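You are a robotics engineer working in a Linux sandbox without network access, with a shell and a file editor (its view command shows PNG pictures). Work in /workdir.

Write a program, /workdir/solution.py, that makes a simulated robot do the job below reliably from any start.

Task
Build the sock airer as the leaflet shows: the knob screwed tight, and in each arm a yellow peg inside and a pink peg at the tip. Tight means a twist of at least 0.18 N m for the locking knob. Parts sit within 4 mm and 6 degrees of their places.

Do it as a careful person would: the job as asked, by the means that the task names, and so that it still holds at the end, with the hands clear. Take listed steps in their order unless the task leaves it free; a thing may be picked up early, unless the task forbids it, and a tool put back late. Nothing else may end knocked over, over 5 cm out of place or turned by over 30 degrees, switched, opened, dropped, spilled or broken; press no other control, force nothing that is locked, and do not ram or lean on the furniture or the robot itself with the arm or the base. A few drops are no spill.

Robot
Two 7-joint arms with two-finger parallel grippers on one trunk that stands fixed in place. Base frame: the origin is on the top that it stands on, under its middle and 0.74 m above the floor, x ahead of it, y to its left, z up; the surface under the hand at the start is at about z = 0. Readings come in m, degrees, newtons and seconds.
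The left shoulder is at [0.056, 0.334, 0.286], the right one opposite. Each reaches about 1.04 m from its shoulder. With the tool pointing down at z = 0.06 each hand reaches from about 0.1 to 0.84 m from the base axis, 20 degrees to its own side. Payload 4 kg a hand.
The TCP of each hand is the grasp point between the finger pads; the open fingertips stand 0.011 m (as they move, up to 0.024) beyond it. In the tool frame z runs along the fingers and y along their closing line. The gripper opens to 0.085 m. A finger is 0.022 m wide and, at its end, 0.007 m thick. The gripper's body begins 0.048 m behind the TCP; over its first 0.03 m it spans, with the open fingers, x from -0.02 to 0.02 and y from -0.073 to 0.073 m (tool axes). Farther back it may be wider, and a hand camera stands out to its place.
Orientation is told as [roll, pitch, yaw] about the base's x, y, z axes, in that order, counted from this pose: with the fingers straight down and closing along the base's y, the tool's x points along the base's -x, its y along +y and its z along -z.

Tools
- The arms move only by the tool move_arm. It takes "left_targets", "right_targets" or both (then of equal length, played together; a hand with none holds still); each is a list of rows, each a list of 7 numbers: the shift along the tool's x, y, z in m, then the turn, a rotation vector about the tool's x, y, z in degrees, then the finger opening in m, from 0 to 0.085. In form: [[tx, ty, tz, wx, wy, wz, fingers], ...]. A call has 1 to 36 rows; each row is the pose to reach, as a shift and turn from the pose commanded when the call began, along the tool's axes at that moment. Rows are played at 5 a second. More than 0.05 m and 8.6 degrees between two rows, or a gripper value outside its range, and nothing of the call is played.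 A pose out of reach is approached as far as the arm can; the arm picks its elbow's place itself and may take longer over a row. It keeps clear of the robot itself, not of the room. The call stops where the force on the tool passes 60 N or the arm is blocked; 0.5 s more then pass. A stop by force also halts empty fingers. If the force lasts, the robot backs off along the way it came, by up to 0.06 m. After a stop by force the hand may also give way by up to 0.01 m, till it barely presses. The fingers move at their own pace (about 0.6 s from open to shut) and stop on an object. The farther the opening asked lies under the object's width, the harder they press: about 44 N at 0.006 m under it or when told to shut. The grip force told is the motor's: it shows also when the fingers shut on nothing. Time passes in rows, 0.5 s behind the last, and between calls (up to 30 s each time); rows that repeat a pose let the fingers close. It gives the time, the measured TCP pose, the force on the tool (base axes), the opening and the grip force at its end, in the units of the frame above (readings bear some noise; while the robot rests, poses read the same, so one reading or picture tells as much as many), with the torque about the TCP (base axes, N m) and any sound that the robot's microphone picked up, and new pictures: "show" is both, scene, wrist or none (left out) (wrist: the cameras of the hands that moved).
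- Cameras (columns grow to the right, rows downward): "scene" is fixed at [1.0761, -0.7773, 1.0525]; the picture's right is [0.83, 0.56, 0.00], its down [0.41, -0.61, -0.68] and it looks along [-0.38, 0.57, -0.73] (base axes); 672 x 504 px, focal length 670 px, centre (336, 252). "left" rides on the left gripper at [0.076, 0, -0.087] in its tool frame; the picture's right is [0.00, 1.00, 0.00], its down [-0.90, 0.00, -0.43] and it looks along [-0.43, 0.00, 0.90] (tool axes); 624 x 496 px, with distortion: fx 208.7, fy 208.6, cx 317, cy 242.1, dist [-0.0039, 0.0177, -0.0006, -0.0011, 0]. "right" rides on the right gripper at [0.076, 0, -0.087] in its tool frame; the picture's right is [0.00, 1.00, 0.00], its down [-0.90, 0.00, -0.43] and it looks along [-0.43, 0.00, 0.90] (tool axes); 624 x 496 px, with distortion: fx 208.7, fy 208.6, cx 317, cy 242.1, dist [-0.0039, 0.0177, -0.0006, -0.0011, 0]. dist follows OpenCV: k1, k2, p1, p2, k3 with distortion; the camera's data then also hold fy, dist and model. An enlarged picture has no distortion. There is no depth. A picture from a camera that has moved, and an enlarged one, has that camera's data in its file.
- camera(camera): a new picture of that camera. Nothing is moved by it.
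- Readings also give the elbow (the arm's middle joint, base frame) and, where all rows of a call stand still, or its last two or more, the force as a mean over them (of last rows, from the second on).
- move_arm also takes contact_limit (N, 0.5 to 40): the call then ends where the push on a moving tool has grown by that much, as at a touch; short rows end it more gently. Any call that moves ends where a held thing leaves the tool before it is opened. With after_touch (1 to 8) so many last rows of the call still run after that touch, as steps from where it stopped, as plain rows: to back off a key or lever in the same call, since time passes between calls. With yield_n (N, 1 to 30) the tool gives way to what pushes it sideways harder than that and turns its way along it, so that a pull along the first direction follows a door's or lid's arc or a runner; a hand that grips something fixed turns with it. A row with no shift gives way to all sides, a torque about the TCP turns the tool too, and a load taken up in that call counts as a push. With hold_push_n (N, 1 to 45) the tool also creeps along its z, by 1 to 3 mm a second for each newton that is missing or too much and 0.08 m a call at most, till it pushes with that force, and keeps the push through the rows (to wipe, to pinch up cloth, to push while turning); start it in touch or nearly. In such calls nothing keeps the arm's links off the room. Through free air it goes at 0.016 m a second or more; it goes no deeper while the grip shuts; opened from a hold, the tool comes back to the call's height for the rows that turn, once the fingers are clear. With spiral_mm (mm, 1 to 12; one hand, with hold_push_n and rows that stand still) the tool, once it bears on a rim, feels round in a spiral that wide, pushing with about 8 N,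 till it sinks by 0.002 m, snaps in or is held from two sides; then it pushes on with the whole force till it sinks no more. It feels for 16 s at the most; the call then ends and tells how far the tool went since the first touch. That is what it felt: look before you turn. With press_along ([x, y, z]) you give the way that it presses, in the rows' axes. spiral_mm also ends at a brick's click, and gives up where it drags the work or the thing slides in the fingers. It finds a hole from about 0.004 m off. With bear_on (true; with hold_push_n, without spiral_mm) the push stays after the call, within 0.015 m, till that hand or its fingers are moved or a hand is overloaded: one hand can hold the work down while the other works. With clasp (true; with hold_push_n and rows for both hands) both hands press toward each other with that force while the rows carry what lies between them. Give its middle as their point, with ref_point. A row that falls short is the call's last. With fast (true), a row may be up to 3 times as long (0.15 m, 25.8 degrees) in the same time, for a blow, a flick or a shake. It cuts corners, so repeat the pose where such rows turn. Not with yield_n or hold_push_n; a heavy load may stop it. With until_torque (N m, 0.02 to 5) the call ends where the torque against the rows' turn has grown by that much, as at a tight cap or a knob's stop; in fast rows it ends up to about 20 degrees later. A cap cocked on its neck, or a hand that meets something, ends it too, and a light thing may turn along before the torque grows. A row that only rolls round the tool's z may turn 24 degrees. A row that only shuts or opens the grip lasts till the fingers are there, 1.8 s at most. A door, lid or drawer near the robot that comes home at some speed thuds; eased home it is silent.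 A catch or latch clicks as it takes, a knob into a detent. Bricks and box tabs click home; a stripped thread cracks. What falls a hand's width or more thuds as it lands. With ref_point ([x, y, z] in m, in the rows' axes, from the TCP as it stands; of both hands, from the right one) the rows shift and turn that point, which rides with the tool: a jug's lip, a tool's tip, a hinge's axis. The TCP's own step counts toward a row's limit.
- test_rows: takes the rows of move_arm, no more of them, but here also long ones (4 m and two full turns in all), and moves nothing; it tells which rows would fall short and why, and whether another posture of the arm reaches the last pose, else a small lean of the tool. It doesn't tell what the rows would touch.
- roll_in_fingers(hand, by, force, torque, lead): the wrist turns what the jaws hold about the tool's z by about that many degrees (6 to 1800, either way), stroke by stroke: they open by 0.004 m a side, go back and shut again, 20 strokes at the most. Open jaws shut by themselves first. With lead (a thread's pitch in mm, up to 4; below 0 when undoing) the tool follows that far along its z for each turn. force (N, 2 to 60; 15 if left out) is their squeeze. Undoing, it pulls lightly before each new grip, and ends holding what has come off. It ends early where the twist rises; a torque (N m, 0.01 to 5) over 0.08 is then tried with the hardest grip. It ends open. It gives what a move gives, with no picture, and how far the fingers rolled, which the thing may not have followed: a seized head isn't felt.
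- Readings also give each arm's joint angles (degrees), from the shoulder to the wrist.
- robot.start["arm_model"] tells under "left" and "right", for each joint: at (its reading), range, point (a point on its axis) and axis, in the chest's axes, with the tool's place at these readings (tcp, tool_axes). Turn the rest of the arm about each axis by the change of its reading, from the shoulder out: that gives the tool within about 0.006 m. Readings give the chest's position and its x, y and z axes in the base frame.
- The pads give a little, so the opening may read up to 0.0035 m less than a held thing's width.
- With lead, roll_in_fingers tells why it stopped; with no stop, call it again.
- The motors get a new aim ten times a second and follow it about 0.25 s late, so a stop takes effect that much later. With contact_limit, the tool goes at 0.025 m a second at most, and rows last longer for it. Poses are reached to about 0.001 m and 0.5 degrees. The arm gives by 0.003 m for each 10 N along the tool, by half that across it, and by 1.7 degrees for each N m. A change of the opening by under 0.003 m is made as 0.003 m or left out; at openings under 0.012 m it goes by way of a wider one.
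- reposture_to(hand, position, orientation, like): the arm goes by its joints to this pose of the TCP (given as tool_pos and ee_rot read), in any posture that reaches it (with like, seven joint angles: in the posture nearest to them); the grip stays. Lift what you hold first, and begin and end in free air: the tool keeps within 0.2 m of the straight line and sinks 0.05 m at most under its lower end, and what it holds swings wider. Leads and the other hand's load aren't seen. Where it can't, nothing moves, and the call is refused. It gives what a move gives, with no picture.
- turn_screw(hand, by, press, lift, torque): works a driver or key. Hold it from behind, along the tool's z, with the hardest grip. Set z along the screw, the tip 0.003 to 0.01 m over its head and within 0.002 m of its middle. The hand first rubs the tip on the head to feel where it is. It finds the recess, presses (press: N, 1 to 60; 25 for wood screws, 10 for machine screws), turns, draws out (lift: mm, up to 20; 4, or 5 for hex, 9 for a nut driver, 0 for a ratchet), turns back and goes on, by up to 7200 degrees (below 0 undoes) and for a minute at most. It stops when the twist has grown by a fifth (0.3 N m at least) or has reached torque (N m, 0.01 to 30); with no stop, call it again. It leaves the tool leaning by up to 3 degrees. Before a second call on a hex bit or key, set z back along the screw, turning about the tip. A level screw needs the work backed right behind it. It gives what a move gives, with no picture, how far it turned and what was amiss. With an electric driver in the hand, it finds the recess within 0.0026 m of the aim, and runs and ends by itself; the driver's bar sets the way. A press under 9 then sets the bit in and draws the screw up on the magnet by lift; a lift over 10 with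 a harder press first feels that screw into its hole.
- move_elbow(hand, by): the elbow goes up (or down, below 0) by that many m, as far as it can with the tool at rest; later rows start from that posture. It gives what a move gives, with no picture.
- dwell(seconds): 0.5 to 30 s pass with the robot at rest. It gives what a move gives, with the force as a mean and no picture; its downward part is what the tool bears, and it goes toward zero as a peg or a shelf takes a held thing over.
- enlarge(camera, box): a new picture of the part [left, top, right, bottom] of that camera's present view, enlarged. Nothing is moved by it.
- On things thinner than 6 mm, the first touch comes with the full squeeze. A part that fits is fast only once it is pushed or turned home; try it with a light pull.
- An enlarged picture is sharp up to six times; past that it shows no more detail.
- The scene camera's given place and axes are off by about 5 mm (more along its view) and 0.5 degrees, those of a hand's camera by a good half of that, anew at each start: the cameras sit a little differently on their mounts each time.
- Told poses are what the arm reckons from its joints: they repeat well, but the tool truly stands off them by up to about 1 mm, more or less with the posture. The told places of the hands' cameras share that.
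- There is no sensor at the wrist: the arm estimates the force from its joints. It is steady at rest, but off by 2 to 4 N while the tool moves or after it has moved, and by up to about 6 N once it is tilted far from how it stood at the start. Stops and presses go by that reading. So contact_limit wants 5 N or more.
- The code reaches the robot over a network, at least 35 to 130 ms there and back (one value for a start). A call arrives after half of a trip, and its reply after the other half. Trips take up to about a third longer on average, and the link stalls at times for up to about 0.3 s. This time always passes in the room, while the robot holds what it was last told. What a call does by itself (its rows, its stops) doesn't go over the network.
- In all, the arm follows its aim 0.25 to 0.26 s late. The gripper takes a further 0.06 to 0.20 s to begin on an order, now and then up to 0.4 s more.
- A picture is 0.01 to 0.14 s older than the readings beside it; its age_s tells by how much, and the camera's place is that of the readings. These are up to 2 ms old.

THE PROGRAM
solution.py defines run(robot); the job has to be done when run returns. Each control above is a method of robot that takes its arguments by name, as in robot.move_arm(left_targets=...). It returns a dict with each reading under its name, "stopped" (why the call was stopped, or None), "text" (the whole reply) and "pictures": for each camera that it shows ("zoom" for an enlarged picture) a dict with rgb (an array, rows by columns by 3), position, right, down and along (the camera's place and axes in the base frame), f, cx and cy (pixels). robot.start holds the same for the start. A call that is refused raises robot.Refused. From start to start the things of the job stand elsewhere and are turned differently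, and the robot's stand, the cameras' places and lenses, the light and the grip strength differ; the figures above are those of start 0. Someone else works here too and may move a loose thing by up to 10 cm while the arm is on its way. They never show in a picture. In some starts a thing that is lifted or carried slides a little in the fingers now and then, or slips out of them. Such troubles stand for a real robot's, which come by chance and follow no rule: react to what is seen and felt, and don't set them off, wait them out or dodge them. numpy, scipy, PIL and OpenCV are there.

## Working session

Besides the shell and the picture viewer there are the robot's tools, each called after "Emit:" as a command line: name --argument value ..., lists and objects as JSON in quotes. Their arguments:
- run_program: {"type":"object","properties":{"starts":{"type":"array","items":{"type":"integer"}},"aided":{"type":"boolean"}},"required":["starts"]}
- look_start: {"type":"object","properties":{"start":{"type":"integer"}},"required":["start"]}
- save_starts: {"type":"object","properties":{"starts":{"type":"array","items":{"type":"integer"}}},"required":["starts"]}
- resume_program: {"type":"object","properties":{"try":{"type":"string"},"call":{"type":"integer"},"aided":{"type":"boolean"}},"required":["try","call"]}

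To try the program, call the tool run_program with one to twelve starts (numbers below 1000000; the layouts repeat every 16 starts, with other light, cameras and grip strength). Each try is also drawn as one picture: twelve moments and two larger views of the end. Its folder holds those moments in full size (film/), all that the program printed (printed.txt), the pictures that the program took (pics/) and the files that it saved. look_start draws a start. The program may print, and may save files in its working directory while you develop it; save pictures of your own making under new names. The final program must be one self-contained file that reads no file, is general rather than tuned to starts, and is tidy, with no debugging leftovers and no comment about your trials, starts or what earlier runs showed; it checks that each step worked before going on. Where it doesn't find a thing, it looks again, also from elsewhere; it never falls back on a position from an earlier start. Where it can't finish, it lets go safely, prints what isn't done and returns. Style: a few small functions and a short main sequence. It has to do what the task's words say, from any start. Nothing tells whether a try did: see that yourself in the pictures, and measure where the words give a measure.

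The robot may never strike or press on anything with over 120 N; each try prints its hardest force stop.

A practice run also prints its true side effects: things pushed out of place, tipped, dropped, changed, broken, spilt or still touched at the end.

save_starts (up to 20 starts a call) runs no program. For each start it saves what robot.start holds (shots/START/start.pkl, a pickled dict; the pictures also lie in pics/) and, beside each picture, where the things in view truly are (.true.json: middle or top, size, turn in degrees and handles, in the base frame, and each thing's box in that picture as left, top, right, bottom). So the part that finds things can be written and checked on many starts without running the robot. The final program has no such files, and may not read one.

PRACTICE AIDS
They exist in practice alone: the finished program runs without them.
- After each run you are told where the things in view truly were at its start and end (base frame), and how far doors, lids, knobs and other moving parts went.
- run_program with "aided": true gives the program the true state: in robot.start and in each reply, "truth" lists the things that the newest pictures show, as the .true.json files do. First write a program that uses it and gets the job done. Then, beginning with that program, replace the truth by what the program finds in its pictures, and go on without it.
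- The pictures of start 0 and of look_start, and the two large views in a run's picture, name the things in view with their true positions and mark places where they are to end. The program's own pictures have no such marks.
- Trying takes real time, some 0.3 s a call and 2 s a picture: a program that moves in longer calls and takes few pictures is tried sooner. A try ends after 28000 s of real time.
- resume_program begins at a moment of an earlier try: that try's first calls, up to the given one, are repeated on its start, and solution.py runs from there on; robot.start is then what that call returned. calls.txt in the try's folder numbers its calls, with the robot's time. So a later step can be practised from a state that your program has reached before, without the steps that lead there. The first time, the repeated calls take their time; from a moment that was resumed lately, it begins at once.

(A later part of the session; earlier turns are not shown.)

Emit:
run_program --starts '[33,36,40]' --aided true

```text
start 33: the program crashed; ended at 74 s after 40 calls; force stops 0; side effects: none; picture: runs/011_start33/film.png
truly, at the start (base frame, m): airer stand middle [0.499, -0.08, 0.077], turned 110.0 degrees; airer hub middle [0.404, 0.17, 0.017], turned 92.0 degrees; airer arm middle [0.591, -0.428, 0.008], turned -99.0 degrees; yellow sock peg middle [0.557, 0.096, 0.024], turned -137.0 degrees; pink sock peg middle [0.565, 0.223, 0.029], turned 90.0 degrees; airer arm middle [0.541, -0.33, 0.023], turned 90.0 degrees; yellow sock peg middle [0.565, 0.267, 0.029], turned 90.0 degrees; pink sock peg middle [0.565, 0.311, 0.029], turned 90.0 degrees; airer arm middle [0.495, -0.33, 0.023], turned 90.0 degrees; yellow sock peg middle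 [0.52, 0.223, 0.029], turned 90.0 degrees; pink sock peg middle [0.417, 0.099, 0.024], turned -114.0 degrees; airer arm middle [0.449, -0.33, 0.023], turned 90.0 degrees; yellow sock peg middle [0.52, 0.311, 0.029], turned 90.0 degrees; pink sock peg middle [0.52, 0.267, 0.029], turned 90.0 degrees; airer arm middle [0.403, -0.33, 0.023], turned 90.0 degrees; yellow sock peg middle [0.502, 0.123, 0.019], turned -74.0 degrees
truly, at the end (base frame, m): airer stand middle [0.499, -0.08, 0.077], turned 110.0 degrees; airer hub middle [0.404, 0.17, 0.017], turned 92.0 degrees; airer arm middle [0.591, -0.428, 0.008], turned -99.0 degrees; yellow sock peg middle [0.557, 0.096, 0.024], turned -137.0 degrees; pink sock peg middle [0.565, 0.223, 0.029], turned 90.0 degrees; airer arm middle [0.541, -0.33, 0.023], turned 90.0 degrees; yellow sock peg middle [0.565, 0.267, 0.029], turned 90.0 degrees; pink sock peg middle [0.565, 0.311, 0.029], turned 90.0 degrees; airer arm middle [0.495, -0.33, 0.023], turned 90.0 degrees; yellow sock peg middle [0.52, 0.223, 0.029], turned 90.0 degrees; pink sock peg middle [0.417, 0.099, 0.024], turned -114.0 degrees; airer arm middle [0.449, -0.33, 0.023], turned 90.0 degrees; yellow sock peg middle [0.52, 0.311, 0.029], turned 90.0 degrees; pink sock peg middle [0.52, 0.267, 0.029], turned 90.0 degrees; airer arm middle [0.403, -0.33, 0.023], turned 90.0 degrees; yellow sock peg middle [0.502, 0.123, 0.019], turned -74.0 degrees
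Traceback (most recent call last):
  File "solution.py", line 1186, in run
    room.explore(room.fixtures[tray].middle,kinds)
    ~~~~~~~~~~~~^^^^^^^^^^^^^^^^^^^^^^^^^^^^^^^^^^
  File "solution.py", line 1115, in explore
    for rough in sightings(kind, wide, known, point):
                 ~~~~~~~~~^^^^^^^^^^^^^^^^^^^^^^^^^^
  File "solution.py", line 961, in sightings
    spots = [view.ground(uv.mean(axis=0), 0.03) for uv, area in blobs(view, kind.colour, known) if least < area < most]
                                                                ~~~~~^^^^^^^^^^^^^^^^^^^^^^^^^^
  File "solution.py", line 951, in blobs
    mask = (view.tint(colour) > 0.5) & ~view.cover([*view.hands, *known], 0.002)
           ~~~~~~~~~~~~~~~~~~~~~~~~~~^~~~~~~~~~~~~~~~~~~~~~~~~~~~~~~~~~~~~~~~~~~
ValueError: operands could not be broadcast together with shapes (497,624) (496,624)

start 36: the program crashed; ended at 73 s after 40 calls; force stops 0; side effects: none; picture: runs/011_start36/film.png
truly, at the start (base frame, m): airer stand middle [0.5, -0.073, 0.077], turned -46.0 degrees; airer hub middle [0.395, 0.195, 0.017], turned 90.0 degrees; airer arm middle [0.588, -0.358, 0.023], turned 94.0 degrees; yellow sock peg middle [0.565, 0.179, 0.029], turned 90.0 degrees; pink sock peg middle [0.565, 0.223, 0.029], turned 90.0 degrees; airer arm middle [0.542, -0.361, 0.023], turned 94.0 degrees; yellow sock peg middle [0.565, 0.267, 0.029], turned 90.0 degrees; pink sock peg middle [0.429, 0.422, 0.024], turned -180.0 degrees; airer arm middle [0.497, -0.365, 0.023], turned 94.0 degrees; yellow sock peg middle [0.52, 0.223, 0.029], turned 90.0 degrees; pink sock peg middle [0.52, 0.179, 0.029], turned 90.0 degrees; airer arm middle [0.451, -0.368, 0.023], turned 94.0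 degrees; yellow sock peg middle [0.495, 0.411, 0.024], turned -108.0 degrees; pink sock peg middle [0.52, 0.267, 0.029], turned 90.0 degrees; airer arm middle [0.405, -0.371, 0.023], turned 94.0 degrees; yellow sock peg middle [0.475, 0.179, 0.029], turned 90.0 degrees
truly, at the end (base frame, m): airer stand middle [0.5, -0.073, 0.077], turned -46.0 degrees; airer hub middle [0.395, 0.195, 0.017], turned 90.0 degrees; airer arm middle [0.588, -0.358, 0.023], turned 94.0 degrees; yellow sock peg middle [0.565, 0.179, 0.029], turned 90.0 degrees; pink sock peg middle [0.565, 0.223, 0.029], turned 90.0 degrees; airer arm middle [0.542, -0.361, 0.023], turned 94.0 degrees; yellow sock peg middle [0.565, 0.267, 0.029], turned 90.0 degrees; pink sock peg middle [0.429, 0.422, 0.024], turned -180.0 degrees; airer arm middle [0.497, -0.365, 0.023], turned 94.0 degrees; yellow sock peg middle [0.52, 0.223, 0.029], turned 90.0 degrees; pink sock peg middle [0.52, 0.179, 0.029], turned 90.0 degrees; airer arm middle [0.451, -0.368, 0.023], turned 94.0 degrees; yellow sock peg middle [0.495, 0.411, 0.024], turned -108.0 degrees; pink sock peg middle [0.52, 0.267, 0.029], turned 90.0 degrees; airer arm middle [0.405, -0.371, 0.023], turned 94.0 degrees; yellow sock peg middle [0.475, 0.179, 0.029], turned 90.0 degrees
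Traceback (most recent call last):
  File "solution.py", line 1186, in run
    room.explore(room.fixtures[tray].middle,kinds)
    ~~~~~~~~~~~~^^^^^^^^^^^^^^^^^^^^^^^^^^^^^^^^^^
  File "solution.py", line 1115, in explore
    for rough in sightings(kind, wide, known, point):
                 ~~~~~~~~~^^^^^^^^^^^^^^^^^^^^^^^^^^
  File "solution.py", line 961, in sightings
    spots = [view.ground(uv.mean(axis=0), 0.03) for uv, area in blobs(view, kind.colour, known) if least < area < most]
                                                                ~~~~~^^^^^^^^^^^^^^^^^^^^^^^^^^
  File "solution.py", line 951, in blobs
    mask = (view.tint(colour) > 0.5) & ~view.cover([*view.hands, *known], 0.002)
           ~~~~~~~~~~~~~~~~~~~~~~~~~~^~~~~~~~~~~~~~~~~~~~~~~~~~~~~~~~~~~~~~~~~~~
ValueError: operands could not be broadcast together with shapes (497,624) (496,624)

start 40: the program crashed; ended at 74 s after 40 calls; force stops 0; side effects: none; picture: runs/011_start40/film.png
truly, at the start (base frame, m): airer stand middle [0.441, -0.004, 0.077], turned -121.0 degrees; airer hub middle [0.212, 0.134, 0.017], turned 135.0 degrees; airer arm middle [0.72, -0.163, 0.01], turned 45.0 degrees; yellow sock peg middle [0.374, 0.162, 0.024], turned 153.0 degrees; pink sock peg middle [0.312, 0.274, 0.029], turned 135.0 degrees; airer arm middle [0.622, -0.123, 0.01], turned -116.0 degrees; yellow sock peg middle [0.281, 0.306, 0.029], turned 135.0 degrees; pink sock peg middle [0.25, 0.337, 0.029], turned 135.0 degrees; airer arm middle [0.694, -0.231, 0.023], turned 136.0 degrees; yellow sock peg middle [0.281, 0.243, 0.029], turned 135.0 degrees; pink sock peg middle [0.338, 0.188, 0.028], turned -140.0 degrees; airer arm middle [0.643, -0.241, 0.023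], turned 135.0 degrees; yellow sock peg middle [0.187, 0.32, 0.028], turned -79.0 degrees; pink sock peg middle [0.25, 0.274, 0.029], turned 135.0 degrees; airer arm middle [0.61, -0.273, 0.023], turned 135.0 degrees; yellow sock peg middle [0.303, 0.084, 0.024], turned 87.0 degrees
truly, at the end (base frame, m): airer stand middle [0.441, -0.004, 0.077], turned -121.0 degrees; airer hub middle [0.212, 0.134, 0.017], turned 135.0 degrees; airer arm middle [0.72, -0.163, 0.01], turned 45.0 degrees; yellow sock peg middle [0.374, 0.162, 0.024], turned 153.0 degrees; pink sock peg middle [0.312, 0.274, 0.029], turned 135.0 degrees; airer arm middle [0.622, -0.123, 0.01], turned -116.0 degrees; yellow sock peg middle [0.281, 0.306, 0.029], turned 135.0 degrees; pink sock peg middle [0.25, 0.337, 0.029], turned 135.0 degrees; airer arm middle [0.694, -0.231, 0.023], turned 136.0 degrees; yellow sock peg middle [0.281, 0.243, 0.029], turned 135.0 degrees; pink sock peg middle [0.338, 0.188, 0.028], turned -140.0 degrees; airer arm middle [0.643, -0.241, 0.023], turned 135.0 degrees; yellow sock peg middle [0.187, 0.32, 0.028], turned -79.0 degrees; pink sock peg middle [0.25, 0.274, 0.029], turned 135.0 degrees; airer arm middle [0.61, -0.273, 0.023], turned 135.0 degrees; yellow sock peg middle [0.303, 0.084, 0.024], turned 87.0 degrees
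Traceback (most recent call last):
  File "solution.py", line 1186, in run
    room.explore(room.fixtures[tray].middle,kinds)
    ~~~~~~~~~~~~^^^^^^^^^^^^^^^^^^^^^^^^^^^^^^^^^^
  File "solution.py", line 1115, in explore
    for rough in sightings(kind, wide, known, point):
                 ~~~~~~~~~^^^^^^^^^^^^^^^^^^^^^^^^^^
  File "solution.py", line 961, in sightings
    spots = [view.ground(uv.mean(axis=0), 0.03) for uv, area in blobs(view, kind.colour, known) if least < area < most]
                                                                ~~~~~^^^^^^^^^^^^^^^^^^^^^^^^^^
  File "solution.py", line 951, in blobs
    mask = (view.tint(colour) > 0.5) & ~view.cover([*view.hands, *known], 0.002)
           ~~~~~~~~~~~~~~~~~~~~~~~~~~^~~~~~~~~~~~~~~~~~~~~~~~~~~~~~~~~~~~~~~~~~~
ValueError: operands could not be broadcast together with shapes (497,624) (496,624)
```

```bash
cd /workdir && ls && wc -l src/*.py exp/*.py
```

```text
build.py
dev.py
exp
mkstate.py
mont.py
pics
runs
shots
showlog.py
sl.py
solution.py
src
start0
tmp
   22 src/00_head.py
  184 src/10_geometry.py
   78 src/15_models.py
  216 src/20_vision.py
   94 src/30_kinematics.py
  195 src/40_hand.py
   72 src/45_parts.py
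  147 src/50_search.py
  109 src/70_room.py
   49 exp/base.py
   48 exp/dbg.py
   30 exp/e1.py
   37 exp/e2.py
  139 exp/kin.py
   21 exp/p0.py
   61 exp/p1.py
   45 exp/p2.py
   19 exp/p3.py
   35 exp/p4.py
   17 exp/s1.py
    9 exp/s2.py
    1 exp/state.py
 1628 total
```

```bash
cd /workdir && cat src/00_head.py src/10_geometry.py src/15_models.py
```

```text
"""Builds the sock airer: hub, six arms, locking knob, six yellow and six pink pegs.

Every thing is a solid model that is fitted to the edges in the hand cameras' pictures. A part is
gripped where there is room, passed to the other hand if it lies the wrong way up, measured against
its seat in one picture, pushed home and looked at again. Poses are 4 x 4 matrices in the base frame,
in metres; the models' dimensions are in millimetres.
"""
import itertools
from collections import namedtuple
from functools import cached_property, lru_cache

import cv2
import numpy as np
from scipy import ndimage
from scipy.spatial import ConvexHull
from scipy.spatial.transform import Rotation

MM = 0.001
X, Y, Z = np.eye(3)
DOWN = np.diag([-1.0, 1.0, -1.0])


# ---------------------------------------------------------------- rigid motions

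def turn(axis, degrees):
    """Rotation matrix about an axis."""
    return cv2.Rodrigues(unit(axis) * np.radians(degrees))[0]


def rotvec(R):
    return Rotation.from_matrix(R).as_rotvec()


def unit(v):
    v = np.asarray(v, float)
    return v / np.maximum(np.linalg.norm(v, axis=-1, keepdims=True), 1e-12)


def pose(position=(0, 0, 0), R=np.eye(3)):
    T = np.eye(4)
    T[:3, :3], T[:3, 3] = R, position
    return T


def upright(position, yaw=0.0):
    return pose(position, turn(Z, yaw))


def pointing(position, z):
    """Some pose whose z axis has the given direction."""
    z = unit(z)
    y = unit(np.cross(z, X if abs(z[0]) < 0.9 else Y))
    return pose(position, np.c_[np.cross(y, z), y, z])


def inverse(T):
    return pose(-T[:3, :3].T @ T[:3, 3], T[:3, :3].T)


def apply(T, points):
    return np.asarray(points) @ T[:3, :3].T + T[:3, 3]


def shifted(T, by):
    """The pose moved by a vector of the base frame."""
    return pose(T[:3, 3] + by, T[:3, :3])


def nudged(T, x):
    """The pose shifted by x[:3] and turned about its own origin by x[3:], in base axes."""
    return pose(T[:3, 3] + x[:3], cv2.Rodrigues(np.array(x[3:], float))[0] @ T[:3, :3])


def difference(A, B):
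    """The nudge that takes pose B to pose A."""
    return np.r_[A[:3, 3] - B[:3, 3], rotvec(A[:3, :3] @ B[:3, :3].T)]


def gap(A, B):
    """Distance in metres and angle in degrees between two poses."""
    x = difference(A, B)
    return np.linalg.norm(x[:3]), np.degrees(np.linalg.norm(x[3:]))


def yaw_of(T):
    return np.degrees(np.arctan2(T[1, 0], T[0, 0]))


def tilt_of(T):
    return np.degrees(np.arccos(np.clip(T[2, 2], -1, 1)))


# ---------------------------------------------------------------- solids

Edges = namedtuple("Edges", "points along n1 n2 sharp")


class Solid:
    """A union of convex pieces, each given by its corners in mm.

    Rims are the outlines of holes in flat faces, counter-clockwise as seen from outside.
    """

    def __init__(self, pieces, rims=(), step=2.0):
        self.hulls = [ConvexHull(np.asarray(piece) * MM) for piece in pieces]
        self.rims, self.step = [np.asarray(rim) * MM for rim in rims], step * MM
        planes = [np.unique(hull.equations.round(6), axis=0) for hull in self.hulls]
        self.planes = np.vstack(planes)
        self.first_plane = np.cumsum([0] + [len(p) for p in planes[:-1]])
        self.corners = np.vstack([hull.points[hull.vertices] for hull in self.hulls])
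        self.middle, self.half = (self.corners.min(axis=0) + self.corners.max(axis=0)) / 2, np.ptp(self.corners, axis=0) / 2
        self.radius = np.linalg.norm(self.corners - self.middle, axis=1).max()

    def distance(self, points):
        """Signed distance of points from the solid; outside it is a lower bound."""
        height = points @ self.planes[:, :3].T + self.planes[:, 3]
        return np.maximum.reduceat(height, self.first_plane, axis=1).min(axis=1)

    def nearest(self, points, limit):
        """The least distance of the points from the solid, up to a limit."""
        points = points[np.all(np.abs(points - self.middle) < self.half + max(limit, 0), axis=1)]
        return min(limit, self.distance(points).min()) if len(points) else limit

    def hides(self, points, eye, margin=0.0):
        """Whether the solid, grown by a margin, lies between each point and the eye."""
        height = points @ self.planes[:, :3].T + self.planes[:, 3] - margin
        slope = (eye - points) @ self.planes[:, :3].T
        slope[np.abs(slope) < 1e-12] = 1e-12
        crossing = -height / slope
        enter = np.maximum.reduceat(np.where(slope < 0, crossing, 0.0), self.first_plane, axis=1)
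        leave = np.minimum.reduceat(np.where(slope > 0, crossing, 1.0), self.first_plane, axis=1)
        return np.any(np.minimum(leave, 1.0) > np.maximum(enter, 0.0), axis=1)

    def _sample(self, lines):
        rows = []
        for a, b, n1, n2 in lines:
            count = int(np.ceil(np.linalg.norm(b - a) / self.step))
            rows += [np.r_[a + (b - a) * (k + 0.5) / count, (b - a) / count, n1, n2] for k in range(count)]
        return np.array(rows).reshape(-1, 4, 3)

    @cached_property
    def edges(self):
        """Points along the outer edges, each with its stretch of edge and the two faces' normals."""
        lines = []
        for hull in self.hulls:
            normals = hull.equations[:, :3]
            for i, k in np.ndindex(hull.neighbors.shape):
                j = hull.neighbors[i, k]
                if i < j and normals[i] @ normals[j] < 0.99999:
                    lines.append((*hull.points[np.delete(hull.simplices[i], k)], normals[i], normals[j]))
        rows = self._sample(lines)
        points, _, n1, n2 = rows.transpose(1, 0, 2)
        free = np.minimum(self.distance(points + MM * (0.2 * n1 - 0.05 * n2)),
                          self.distance(points + MM * (0.2 * n2 - 0.05 * n1))) > 0
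        sharp = np.sum(n1 * n2, axis=1)[free] < np.cos(np.radians(38))
        rims = self._sample((a, b, *[unit(np.cross(rim[1] - rim[0], rim[2] - rim[1]))] * 2)
                            for rim in self.rims for a, b in zip(rim, np.roll(rim, -1, axis=0)))
        return Edges(*np.vstack([rows[free], rims]).transpose(1, 0, 2), np.r_[sharp, np.ones(len(rims), bool)])

    @cached_property
    def skin(self):
        """Corners and edge points, thinned out: they stand for the solid in tests for room."""
        points = np.vstack([self.corners, self.edges.points])
        return points[np.sort(np.unique(np.round(points / self.step), axis=0, return_index=True)[1])]


def rect(x0, x1, half_y, z):
    return np.array([[x0, -half_y, z], [x1, -half_y, z], [x1, half_y, z], [x0, half_y, z]], float)


def box(x0, x1, y0, y1, z0, z1):
    return np.array([[x, y, z] for x in (x0, x1) for y in (y0, y1) for z in (z0, z1)], float)


def loft(*sections):
    """Corners of a stack of rectangles (x0, x1, half_y, z)."""
    return np.vstack([rect(*section) for section in sections])


def lathe(*profile, sides=24):
    """Corners of a stack of regular polygons (radius, z); a hexagon's radius goes to its flats."""
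    angle = (np.arange(sides) + 0.5) * 2 * np.pi / sides
    scale = 1 / np.cos(np.pi / 6) if sides == 6 else 1.0
    return np.vstack([np.c_[scale * r * np.cos(angle), scale * r * np.sin(angle), np.full(sides, z)]
                      for r, z in profile])


def rounded(corners, radius):
    """Corners of a box with rounded edges."""
    octant = [[np.cos(a) * np.cos(e), np.sin(a) * np.cos(e), np.sin(e)]
              for e in np.radians([0, 30, 60]) for a in np.radians([0, 30, 60, 90])] + [Z]
    outward = np.sign(corners - corners.mean(axis=0))
    return np.vstack([c + radius * s * (np.array(octant) - 1) for c, s in zip(corners, outward)])


def sixfold(corners):
    return [corners @ turn(Z, 60 * k).T for k in range(6)]


def tray(half_x, half_y):
    """Floor and four walls."""
    return [box(-half_x + 3, half_x - 3, -half_y + 3, half_y - 3, 0, 4)] + [
        piece * flip for flip in (1, [-1, -1, 1])
        for piece in (box(half_x - 5, half_x, -half_y, half_y, 3, 14), box(-half_x, half_x, half_y - 5, half_y, 3, 14))]


# ---------------------------------------------------------------- the things

COLLAR_TOP, STUD_TOP, HUB_HEIGHT, BAR_HEIGHT, SOCKET_RADIUS = 104.6, 154.4, 26.0, 10.0, 22.75
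INNER_HOLE, OUTER_HOLE = 49.9, 91.8
SLOTS = [(x, y) for x in (-5, 40, 85) for y in (-66, -22, 22, 66)]
HOLDER_TOP = 38.0

STAND = Solid([lathe((78, 0), (79.4, 0.8), (80, 2.4), (80, 8.4), (79.4, 9.8), (78, 10.4), (9, 16.4), sides=48),
               lathe((9, 12), (9, 102)), lathe((15, 100.6), (15, COLLAR_TOP)),
               lathe((7.5, 103), (7.5, 127.8), (5.5, 130.4), sides=6), lathe((4, 129), (4, 152.4), (3, STUD_TOP))])
HUB = Solid([lathe((15.25, 0), (15.25, HUB_HEIGHT), sides=6)] + sixfold(box(12, 30.75, -8, 8, 0, HUB_HEIGHT)),
            [lathe((7.8, HUB_HEIGHT), sides=6), lathe((7.8, 0), sides=6)[::-1]]
            + sixfold(rect(SOCKET_RADIUS - 6.5, SOCKET_RADIUS + 6.5, 6.5, HUB_HEIGHT)))
ARM = Solid([[[x, side * y, z] for x, y in ((-6, 7), (36, 9.5), (101.8, 9.5), (106.8, 5))
              for side in (-1, 1) for z in (0, BAR_HEIGHT)],
             loft((-5, 5, 5, 1), (-5, 5, 5, -18), (-3.55, 3.55, 3.55, -21))],
            [rect(x - 7.1, x + 7.1, 4.6, z)[::way] for x in (INNER_HOLE, OUTER_HOLE)
             for z, way in ((BAR_HEIGHT, 1), (0, -1))])
KNOB = Solid([lathe((27, 0), (27, 4), sides=48), lathe((16.5, 1), (16.5, 22), (12, 26), sides=32)])
PEG = Solid([rounded(box(-10.5, 10.5, -6, 6, 0, 15), 2),
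             loft((-6.5, 6.5, 4, 1), (-6.5, 6.5, 4, -24), (-3.55, 3.55, 2.75, -33))], step=1.5)
PEG_TRAY = Solid(tray(139.5, 114.5) + [box(-26.3, 106.3, -90, 90, 3, HOLDER_TOP)],
                 [rect(x - 4.6, x + 4.6, 7.1, HOLDER_TOP) + [0, y, 0] for x, y in SLOTS], step=6)
ARM_TRAY = Solid(tray(150, 100) + [box(-134, 134, y - 4, y + 4, 3, 28) for y in (-29, 50)], step=6)
LEAFLET = Solid([loft((-195, 2, 210, 0), (-160, -150, 210, 265))], step=10)
COLUMN, UPPER_ARM, FOREARM = (Solid([lathe((radius, -40), (radius, length + 40), sides=10)], step=20)
                              for radius, length in ((52, 286), (58, 421), (55, 314)))


def fingertip(opening):
    """How far the fingertips stand beyond the TCP, in mm, at an opening in mm."""
    return 24 - 57.15 + np.sqrt(57.15 ** 2 - (opening / 2 - 5.85) ** 2)


@lru_cache(maxsize=None)
def gripper(opening):
    """The hand in its tool frame at an opening in whole mm: fingers, palm, cameras and wrist."""
    tip, y = fingertip(opening), opening / 2
    finger = [box(-11, 11, y, y + 6.5, tip - 37.5, tip), box(-7.5, 7.5, y + 6, y + 13.5, tip - 38, tip - 5),
              np.vstack([box(-14, 14, y, y + 16, tip - 38, tip - 36), box(-14, 14, y, y + 31, tip - 52, tip - 46)]),
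              np.vstack([box(-14, 14, y + 18, y + 31, tip - 52, tip - 48), box(-14, 14, 45, 68, -95, -70)]),
              np.vstack([box(-18, 18, y, y + 14, tip - 48, tip - 44), box(-20, 20, 6, 20, -88, -70)])]
    body = [loft((-18, 18, 18, -49), (-20, 20, 42, -80), (-20, 20, 42, -100)),
            lathe((34, -98), (40, -108), (40, -290), sides=10), box(-53, -28, -15, 15, -120, -83),
            box(36, 82, -46, 46, -160, -136), loft((72, 97, 13, -104), (36, 75, 13, -128), (84, 88, 13, -92))]
    return Solid(finger + [piece * [1, -1, 1] for piece in finger] + body, step=5)


class Body:
    """A thing in the room: its solid, its pose and, where it has a telling one, its colour."""

    def __init__(self, solid, T, colour=None):
        self.solid, self.T, self.colour = solid, T, colour

    @property
    def middle(self):
        return apply(self.T, self.solid.middle)

    @property
    def bottom(self):
        return apply(self.T, self.solid.corners)[:, 2].min()

    def at(self, T):
        return Body(self.solid, T, self.colour)




def clearance(body, others, limit):
    """The least distance from a body to the others and to the table, up to a limit."""
    least, local = min(limit, body.bottom), inverse(body.T)
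    for other in others:
        D = local @ other.T
        outside = np.maximum(np.abs(apply(D, other.solid.middle) - body.solid.middle) - body.solid.half, 0)
        if np.linalg.norm(outside) < other.solid.radius + limit:
            least = body.solid.nearest(apply(D, other.solid.skin), least)
            least = other.solid.nearest(apply(inverse(D), body.solid.skin), least)
    return least
```

```bash
cd /workdir && cat src/20_vision.py src/30_kinematics.py
```

```text
# ---------------------------------------------------------------- pictures and model fitting

def ramp(value, low, high):
    return np.clip((value - low) / (high - low), 0, 1)


class View:
    """A picture without distortion, its camera's pose, and the hands that stood in the way."""

    def __init__(self, picture, mount=np.eye(4), hands=()):
        axes = Rotation.from_matrix(np.c_[picture["right"], picture["down"], picture["along"]]).as_matrix()
        self.told = pose(picture["position"], axes)
        self.T, self.hands = self.told @ mount, list(hands)
        self.f, self.centre = picture["f"], np.array([picture["cx"], picture["cy"]]) - 0.5
        self.image = cv2.GaussianBlur(picture["rgb"].astype(np.float32), (0, 0), 0.8)
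        self.size = np.array(self.image.shape[1::-1])
        self.tints = {}

    @property
    def eye(self):
        return self.T[:3, 3]

    def project(self, points):
        p = apply(inverse(self.T), points)
        return self.f * p[..., :2] / np.maximum(p[..., 2:], 1e-3) + self.centre

    def shows(self, uv, border=4):
        return np.all((uv > border) & (uv < self.size - 1 - border), axis=-1)

    def pixels_per_mm(self, point):
        return self.f * MM / np.linalg.norm(point - self.eye)

    def rays(self, uv):
        uv = np.asarray(uv, float)
        return unit(np.concatenate([(uv - self.centre) / self.f, np.ones_like(uv[..., :1])], axis=-1) @ self.T[:3, :3].T)

    def ground(self, uv, z):
        """Where the pixels' rays come down to a height."""
        rays = self.rays(uv)
        return self.eye + rays * (z - self.eye[2]) / np.minimum(rays[..., 2:], -0.05)

    def cover(self, bodies, margin):
        """A coarse mask of the pixels whose view of the table the bodies block."""
        uv = np.moveaxis(np.mgrid[1.5:self.size[0]:4, 1.5:self.size[1]:4], 0, 2).transpose(1, 0, 2)
        mask = hidden(self.ground(uv, 0.0).reshape(-1, 3), self.eye, bodies, margin).reshape(uv.shape[:2])
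        return np.kron(mask, np.ones((4, 4), bool))[:self.size[1], :self.size[0]]

    @cached_property
    def tone(self):
        """A picture in which the green table is dark, grey things lighter and white ones lightest."""
        r, g = np.log(self.image[..., 0] + 12), np.log(self.image[..., 1] + 12)
        return r + 1.5 * np.minimum(r - g, 0.1)

    def tint(self, colour):
        """For each pixel, from 0 to 1, how surely it has that colour."""
        if colour not in self.tints:
            r, g, b = np.moveaxis(self.image / (self.image.max(axis=2, keepdims=True) + 12), 2, 0)
            self.tints[colour] = {
                "yellow": lambda: ramp(np.minimum(r + 0.05, g + 0.1) - b, 0.33, 0.43),
                "pink": lambda: ramp(np.minimum(r - g, 2 * (b - g) + 0.1), 0.06, 0.12),
                "blue": lambda: ramp(b - np.maximum(r, g), 0.1, 0.22),
            }[colour]().astype(np.float32)
        return self.tints[colour]


def sample(image, uv):
    uv = uv.astype(np.float32)
    return cv2.remap(image, uv[..., 0], uv[..., 1], cv2.INTER_LINEAR, borderMode=cv2.BORDER_REPLICATE)


def hidden(points, eye, bodies, margin=0.5 * MM):
    """Whether any of the bodies lies between each point and the eye."""
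    result = np.zeros(len(points), bool)
    rays = points - eye
    for body in bodies:
        along = np.clip((rays @ (body.middle - eye)) / np.sum(rays * rays, axis=1), 0, 1)
        near = np.linalg.norm(eye + along[:, None] * rays - body.middle, axis=1) < body.solid.radius + margin
        near &= ~result
        if near.any():
            local = inverse(body.T)
            result[near] = body.solid.hides(apply(local, points[near]), apply(local, eye), margin)
    return result


def visible_edges(body, view, others):
    """The body's edge points that the view should show, and which of them are on an outline."""
    edges, eye = body.solid.edges, apply(inverse(body.T), view.eye)
    sight = unit(eye - edges.points)
    face1, face2 = np.sum(sight * edges.n1, axis=1), np.sum(sight * edges.n2, axis=1)
    outline = face1 * face2 < 0
    i = np.flatnonzero(outline | (edges.sharp & (np.minimum(face1, face2) > 0.08)))
    i = i[view.shows(view.project(apply(body.T, edges.points[i])))]
    i = i[~body.solid.hides(edges.points[i], eye, -0.03 * MM)]
    i = i[~hidden(apply(body.T, edges.points[i]), view.eye, [*others, *view.hands])]
    return i, outline[i]


Match = namedtuple("Match", "slope offset weight found length")


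def match_edges(body, view, visible, sigma):
    """Looks across each visible edge point for the picture's edge, some sigma pixels to either side.

    Gives the pixels that the point moves for a nudge of the body, the pixels that it should move,
    a weight, how well an edge was found there (0 to 1) and the pixels of edge that it stands for.
    """
    (i, outline), edges, R = visible, body.solid.edges, body.T[:3, :3]
    points = apply(body.T, edges.points[i])
    uv = view.project(points)
    tangent = view.project(points + edges.along[i] @ R.T) - uv
    length, tangent = np.linalg.norm(tangent, axis=1), unit(tangent)
    normal = tangent[:, ::-1] * [-1, 1]
    local = apply(inverse(view.T), points)
    slope = np.c_[normal, -np.sum(normal * local[:, :2], axis=1) / local[:, 2]] @ view.T[:3, :3].T
    slope *= view.f / local[:, 2:]
    outward = np.where(np.sum(slope * ((edges.n1 + edges.n2)[i] @ R.T), axis=1) < 0, -1, 1)[:, None]
    normal, slope = normal * outward, slope * outward

    steps = np.arange(-int(2.5 * sigma + 4), int(2.5 * sigma + 4) + 1)
    line = uv[:, None] + steps[:, None] * normal[:, None]
    profile = sum(sample(view.image, line + k * tangent[:, None]) for k in (-1.5, 0, 1.5)) / 3
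    gradient = np.linalg.norm(profile[:, 2:] - profile[:, :-2], axis=2) / 2
    before, here, after = gradient[:, :-2], gradient[:, 1:-1], gradient[:, 2:]
    peak = (here >= before) & (here > after)
    offset = steps[2:-2] + peak * 0.5 * (before - after) / np.minimum(before - 2 * here + after, -1e-6)
    contrast = (here / (profile[:, 2:-2].mean(axis=2) + 40)) ** 2
    found = peak * contrast / (contrast + 0.025 ** 2)
    if body.colour:
        tint = sample(view.tint(body.colour), line)
        inner, outer = tint[:, :-4], tint[:, 4:]
        found = found * np.where(outline[:, None], (0.1 + 0.9 * inner) * (1 - 0.4 * outer),
                                 0.1 + 0.9 * np.maximum(inner, outer))
    found = found * np.exp(-0.5 * (offset / sigma) ** 2)
    best = np.arange(len(i)), found.argmax(axis=1)
    length = np.minimum(length, 20) * np.where(outline, 1.0, 0.6)
    return Match(np.c_[slope, np.cross(points - body.T[:3, 3], slope)], offset[best],
                 found[best] * length / (8 * sigma ** 2), found[best], length)


def robust_step(slope, offset, weight, sigma, stiffness, pull):
    """The nudge that best explains the edge offsets, against a spring that pulls to the prior pose."""
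    x = np.zeros(slope.shape[1])
    for k in range(3):
        w = weight / (1 + ((offset - slope @ x) / (sigma * (1.5, 0.8, 0.5)[k])) ** 2)
        x = np.linalg.solve(slope.T @ (slope * w[:, None]) + stiffness, slope.T @ (w * offset) + stiffness @ pull)
    return x


def spring(mm, degrees, axes=np.eye(3)):
    """Stiffness of a prior on a pose, from its spread along and about the given axes."""
    spread = np.r_[np.broadcast_to(mm, 3) * MM, np.radians(np.broadcast_to(degrees, 3))]
    both = np.kron(np.eye(2), axes)
    return both @ np.diag(spread ** -2.0) @ both.T


def search_widths(first, last):
    count = int(np.ceil(np.log(first / last) / np.log(1.6)))
    return [first, *np.geomspace(first, last, count + 1), last]


Fit = namedtuple("Fit", "T score seen")


def fit(body, views, others=(), stiffness=spring(5, 10), search=2.0):
    """Fits the body's pose to the edges in the views, looking up to about twice search (mm) away.

    Gives the pose, the share of its visible edges that were found and the mm of edge that were in view.
    """
    moved, finest = body.at(body.T), 0.15 if len(views) == 1 else 0.3
    for k, width in enumerate(search_widths(search, finest)):
        if k % 2 == 0:
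            shown = [(view, visible_edges(moved, view, others)) for view in views]
            shown = [(view, visible) for view, visible in shown if len(visible[0])]
        if not shown:
            return Fit(body.T, 0.0, 0.0)
        scales = [view.pixels_per_mm(moved.middle) for view, _ in shown]
        sigmas = [max(width * scale, 1.2) for scale in scales]
        matches = [match_edges(moved, view, visible, sigma) for (view, visible), sigma in zip(shown, sigmas)]
        slope, offset, weight, found, length = (np.concatenate(column) for column in zip(*matches))
        counts = [len(m.offset) for m in matches]
        moved.T = nudged(moved.T, robust_step(slope, offset, weight, np.repeat(sigmas, counts), stiffness,
                                              difference(body.T, moved.T)))
    return Fit(moved.T, found @ length / length.sum(), np.sum(length / np.repeat(scales, counts)))


def best_fit(body, starts, views, others, stiffness, search, enough=1.0):
    """The best of the fits from several starting poses; it stops at one that is good enough."""
    best = Fit(body.T, 0.0, 0.0)
    for T in starts:
        best = max(best, fit(body.at(T), views, others, stiffness, search), key=lambda f: f.score)
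        if best.score >= enough:
            break
    return best


def calibrate(body, views, stiffness):
    """How a hand camera truly sits against its told place, from its views of one body at rest."""
    mount, moved = np.eye(4), body.at(body.T)
    both = np.block([[stiffness, np.zeros((6, 6))], [np.zeros((6, 6)), spring(3, 0.3)]])
    for width in search_widths(3.0, 0.25):
        columns = []
        for view in views:
            view.T = view.told @ mount
            sigma = max(width * view.pixels_per_mm(moved.middle), 1.2)
            m = match_edges(moved, view, visible_edges(moved, view, ()), sigma)
            R, lever = view.told[:3, :3], np.cross(np.eye(3), view.eye - moved.T[:3, 3])
            carried = np.block([[R, lever @ R], [np.zeros((3, 3)), R]])
            columns.append((np.c_[m.slope, -m.slope @ carried], m.offset, m.weight, np.full(len(m.offset), sigma)))
        x = robust_step(*map(np.concatenate, zip(*columns)), both,
                        np.r_[difference(body.T, moved.T), difference(np.eye(4), mount)])
        moved.T, mount = nudged(moved.T, x[:6]), nudged(mount, x[6:])
    for view in views:
        view.T = view.told @ mount
    return mount, moved.T


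# ---------------------------------------------------------------- arm kinematics

def turns(axis, radians):
    """Rotation matrices about one axis for an array of angles."""
    K = np.cross(np.eye(3), axis)
    a = np.asarray(radians)[..., None, None]
    return np.eye(3) + np.sin(a) * K + (1 - np.cos(a)) * (K @ K)


class Kinematics:
    """Forward and inverse kinematics of one arm, for many postures at once."""

    def __init__(self, start, side):
        model = start["arm_model"][side]
        chest = pose(start["chest position"], np.array(start["chest axes"]).T)
        self.limit = np.array(model["range"], float)
        self.axes = unit(model["axis"]) @ chest[:3, :3].T
        self.points = apply(chest, model["point"])
        self.tool = chest @ pose(model["tcp"], np.array(model["tool_axes"]).T)
        tool, points, axes = self.forward(-np.array([model["at"]]))
        self.tool, self.points, self.axes = tool[0], points[0], axes[0]
        self.sign = np.sign(self.axes[:, 1] + self.axes[:, 2])
        self.shoulder = np.r_[self.points[0, :2], self.points[1, 2]]
        self.upper, self.fore, self.hand = np.diff([*self.points[[1, 3, 5], 2], self.tool[2, 3]])

    def forward(self, q):
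        """Tool poses, joint places and joint axes for postures in degrees."""
        R, p = np.tile(np.eye(3), (len(q), 1, 1)), np.zeros((len(q), 3))
        points, axes = [], []
        for axis, point, angle in zip(self.axes, self.points, np.radians(q).T):
            points.append(R @ point + p)
            axes.append(R @ axis)
            R = R @ turns(axis, angle)
            p = points[-1] - R @ point
        T = np.tile(np.eye(4), (len(q), 1, 1))
        T[:, :3, :3], T[:, :3, 3] = R, p
        return T @ self.tool, np.stack(points, 1), np.stack(axes, 1)

    def settle(self, q, T, steps=3):
        """Moves postures onto tool poses by the least joint motion, as the robot does."""
        for _ in range(steps):
            now, points, axes = self.forward(q)
            error = np.c_[T[:, :3, 3] - now[:, :3, 3], rotvec(T[:, :3, :3] @ now[:, :3, :3].transpose(0, 2, 1))]
            J = np.concatenate([np.cross(axes, now[:, None, :3, 3] - points), axes], axis=2)
            move = J @ np.linalg.solve(J.transpose(0, 2, 1) @ J + 1e-5 * np.eye(6), error[..., None])
            q = q + np.clip(np.degrees(move[..., 0]), -20, 20)
        return q

    def solve(self, T, swivel):
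        """Postures for tool poses, with the elbow swung from straight up by so many degrees."""
        reach = self.wrists(T)
        length = np.clip(np.linalg.norm(reach, axis=1, keepdims=True), 0.15, self.upper + self.fore - 0.002)
        u = unit(reach)
        up = unit(Z - u * u[:, 2:])
        out = np.cos(np.radians(swivel))[:, None] * up + np.sin(np.radians(swivel))[:, None] * np.cross(u, up)
        ahead = (self.upper ** 2 - self.fore ** 2 + length ** 2) / (2 * length)
        elbow = ahead * u + np.sqrt(self.upper ** 2 - ahead ** 2) * out
        R, q = np.tile(np.eye(3), (len(T), 1, 1)), []
        for link in (elbow, length * u - elbow, T[:, :3, 2]):
            d = np.einsum("nij,ni->nj", R, unit(link))
            way = np.where(np.sum(d[:, :2] * u[:, :2], axis=1) < -0.1 * np.hypot(d[:, 0], d[:, 1]), -1, 1) if not q else 1
            q += [np.arctan2(way * d[:, 1], way * d[:, 0]), way * np.arccos(np.clip(d[:, 2], -1, 1))]
            R = R @ turns(Z, q[-2]) @ turns(Y, q[-1])
        rest = R.transpose(0, 2, 1) @ T[:, :3, :3] @ self.tool[:3, :3].T
        q.append(np.arctan2(rest[:, 1, 0], rest[:, 0, 0]))
        return self.settle(np.degrees(np.stack(q, 1)) * self.sign, T)

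    def margin(self, q, T):
        """Degrees that postures keep from the joints' ends; negative where the pose is missed."""
        missed = np.linalg.norm(self.forward(q)[0][:, :3, 3] - T[:, :3, 3], axis=1) > 0.002
        room = np.minimum(q - self.limit[:, 0], self.limit[:, 1] - q)
        room[:, 3] = np.minimum(room[:, 3], q[:, 3] - 14)
        return np.where(missed, -90.0, room.min(axis=1))

    def wrists(self, T):
        """Where the wrist stands from the shoulder for tool poses."""
        return T[:, :3, 3] - self.hand * T[:, :3, 2] - self.shoulder

    def stretch(self, T):
        return np.linalg.norm(self.wrists(T), axis=1)

    def within(self, T, near, far):
        """Tool poses moved level, as far as needed, so that the wrist keeps between two distances."""
        wrist, moved = self.wrists(T), T.copy()
        level = np.sqrt(np.maximum(np.clip(self.stretch(T), near, far) ** 2 - wrist[:, 2] ** 2, 0.01))
        moved[:, :2, 3] += unit(wrist[:, :2]) * level[:, None] - wrist[:, :2]
        return moved

    def strain(self, T):
        """A rough cost of tool poses near the table: leaning, stretching and rolling to the wrist's end."""
        stretch, lean = self.stretch(T), np.degrees(np.arccos(np.clip(-T[:, 2, 2], -1, 1)))
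        rolled = -np.sum(unit(T[:, :2, 0]) * unit(self.wrists(T)[:, :2]), axis=1)
        cost = (lean / 25) ** 2 + 4 * (ramp(rolled, 0.7, 1) + ramp(stretch, 0.66, 0.72) + ramp(-stretch, -0.33, -0.27))
        return np.where((lean > 56) | (stretch > 0.72) | (stretch < 0.27), np.inf, cost)
```

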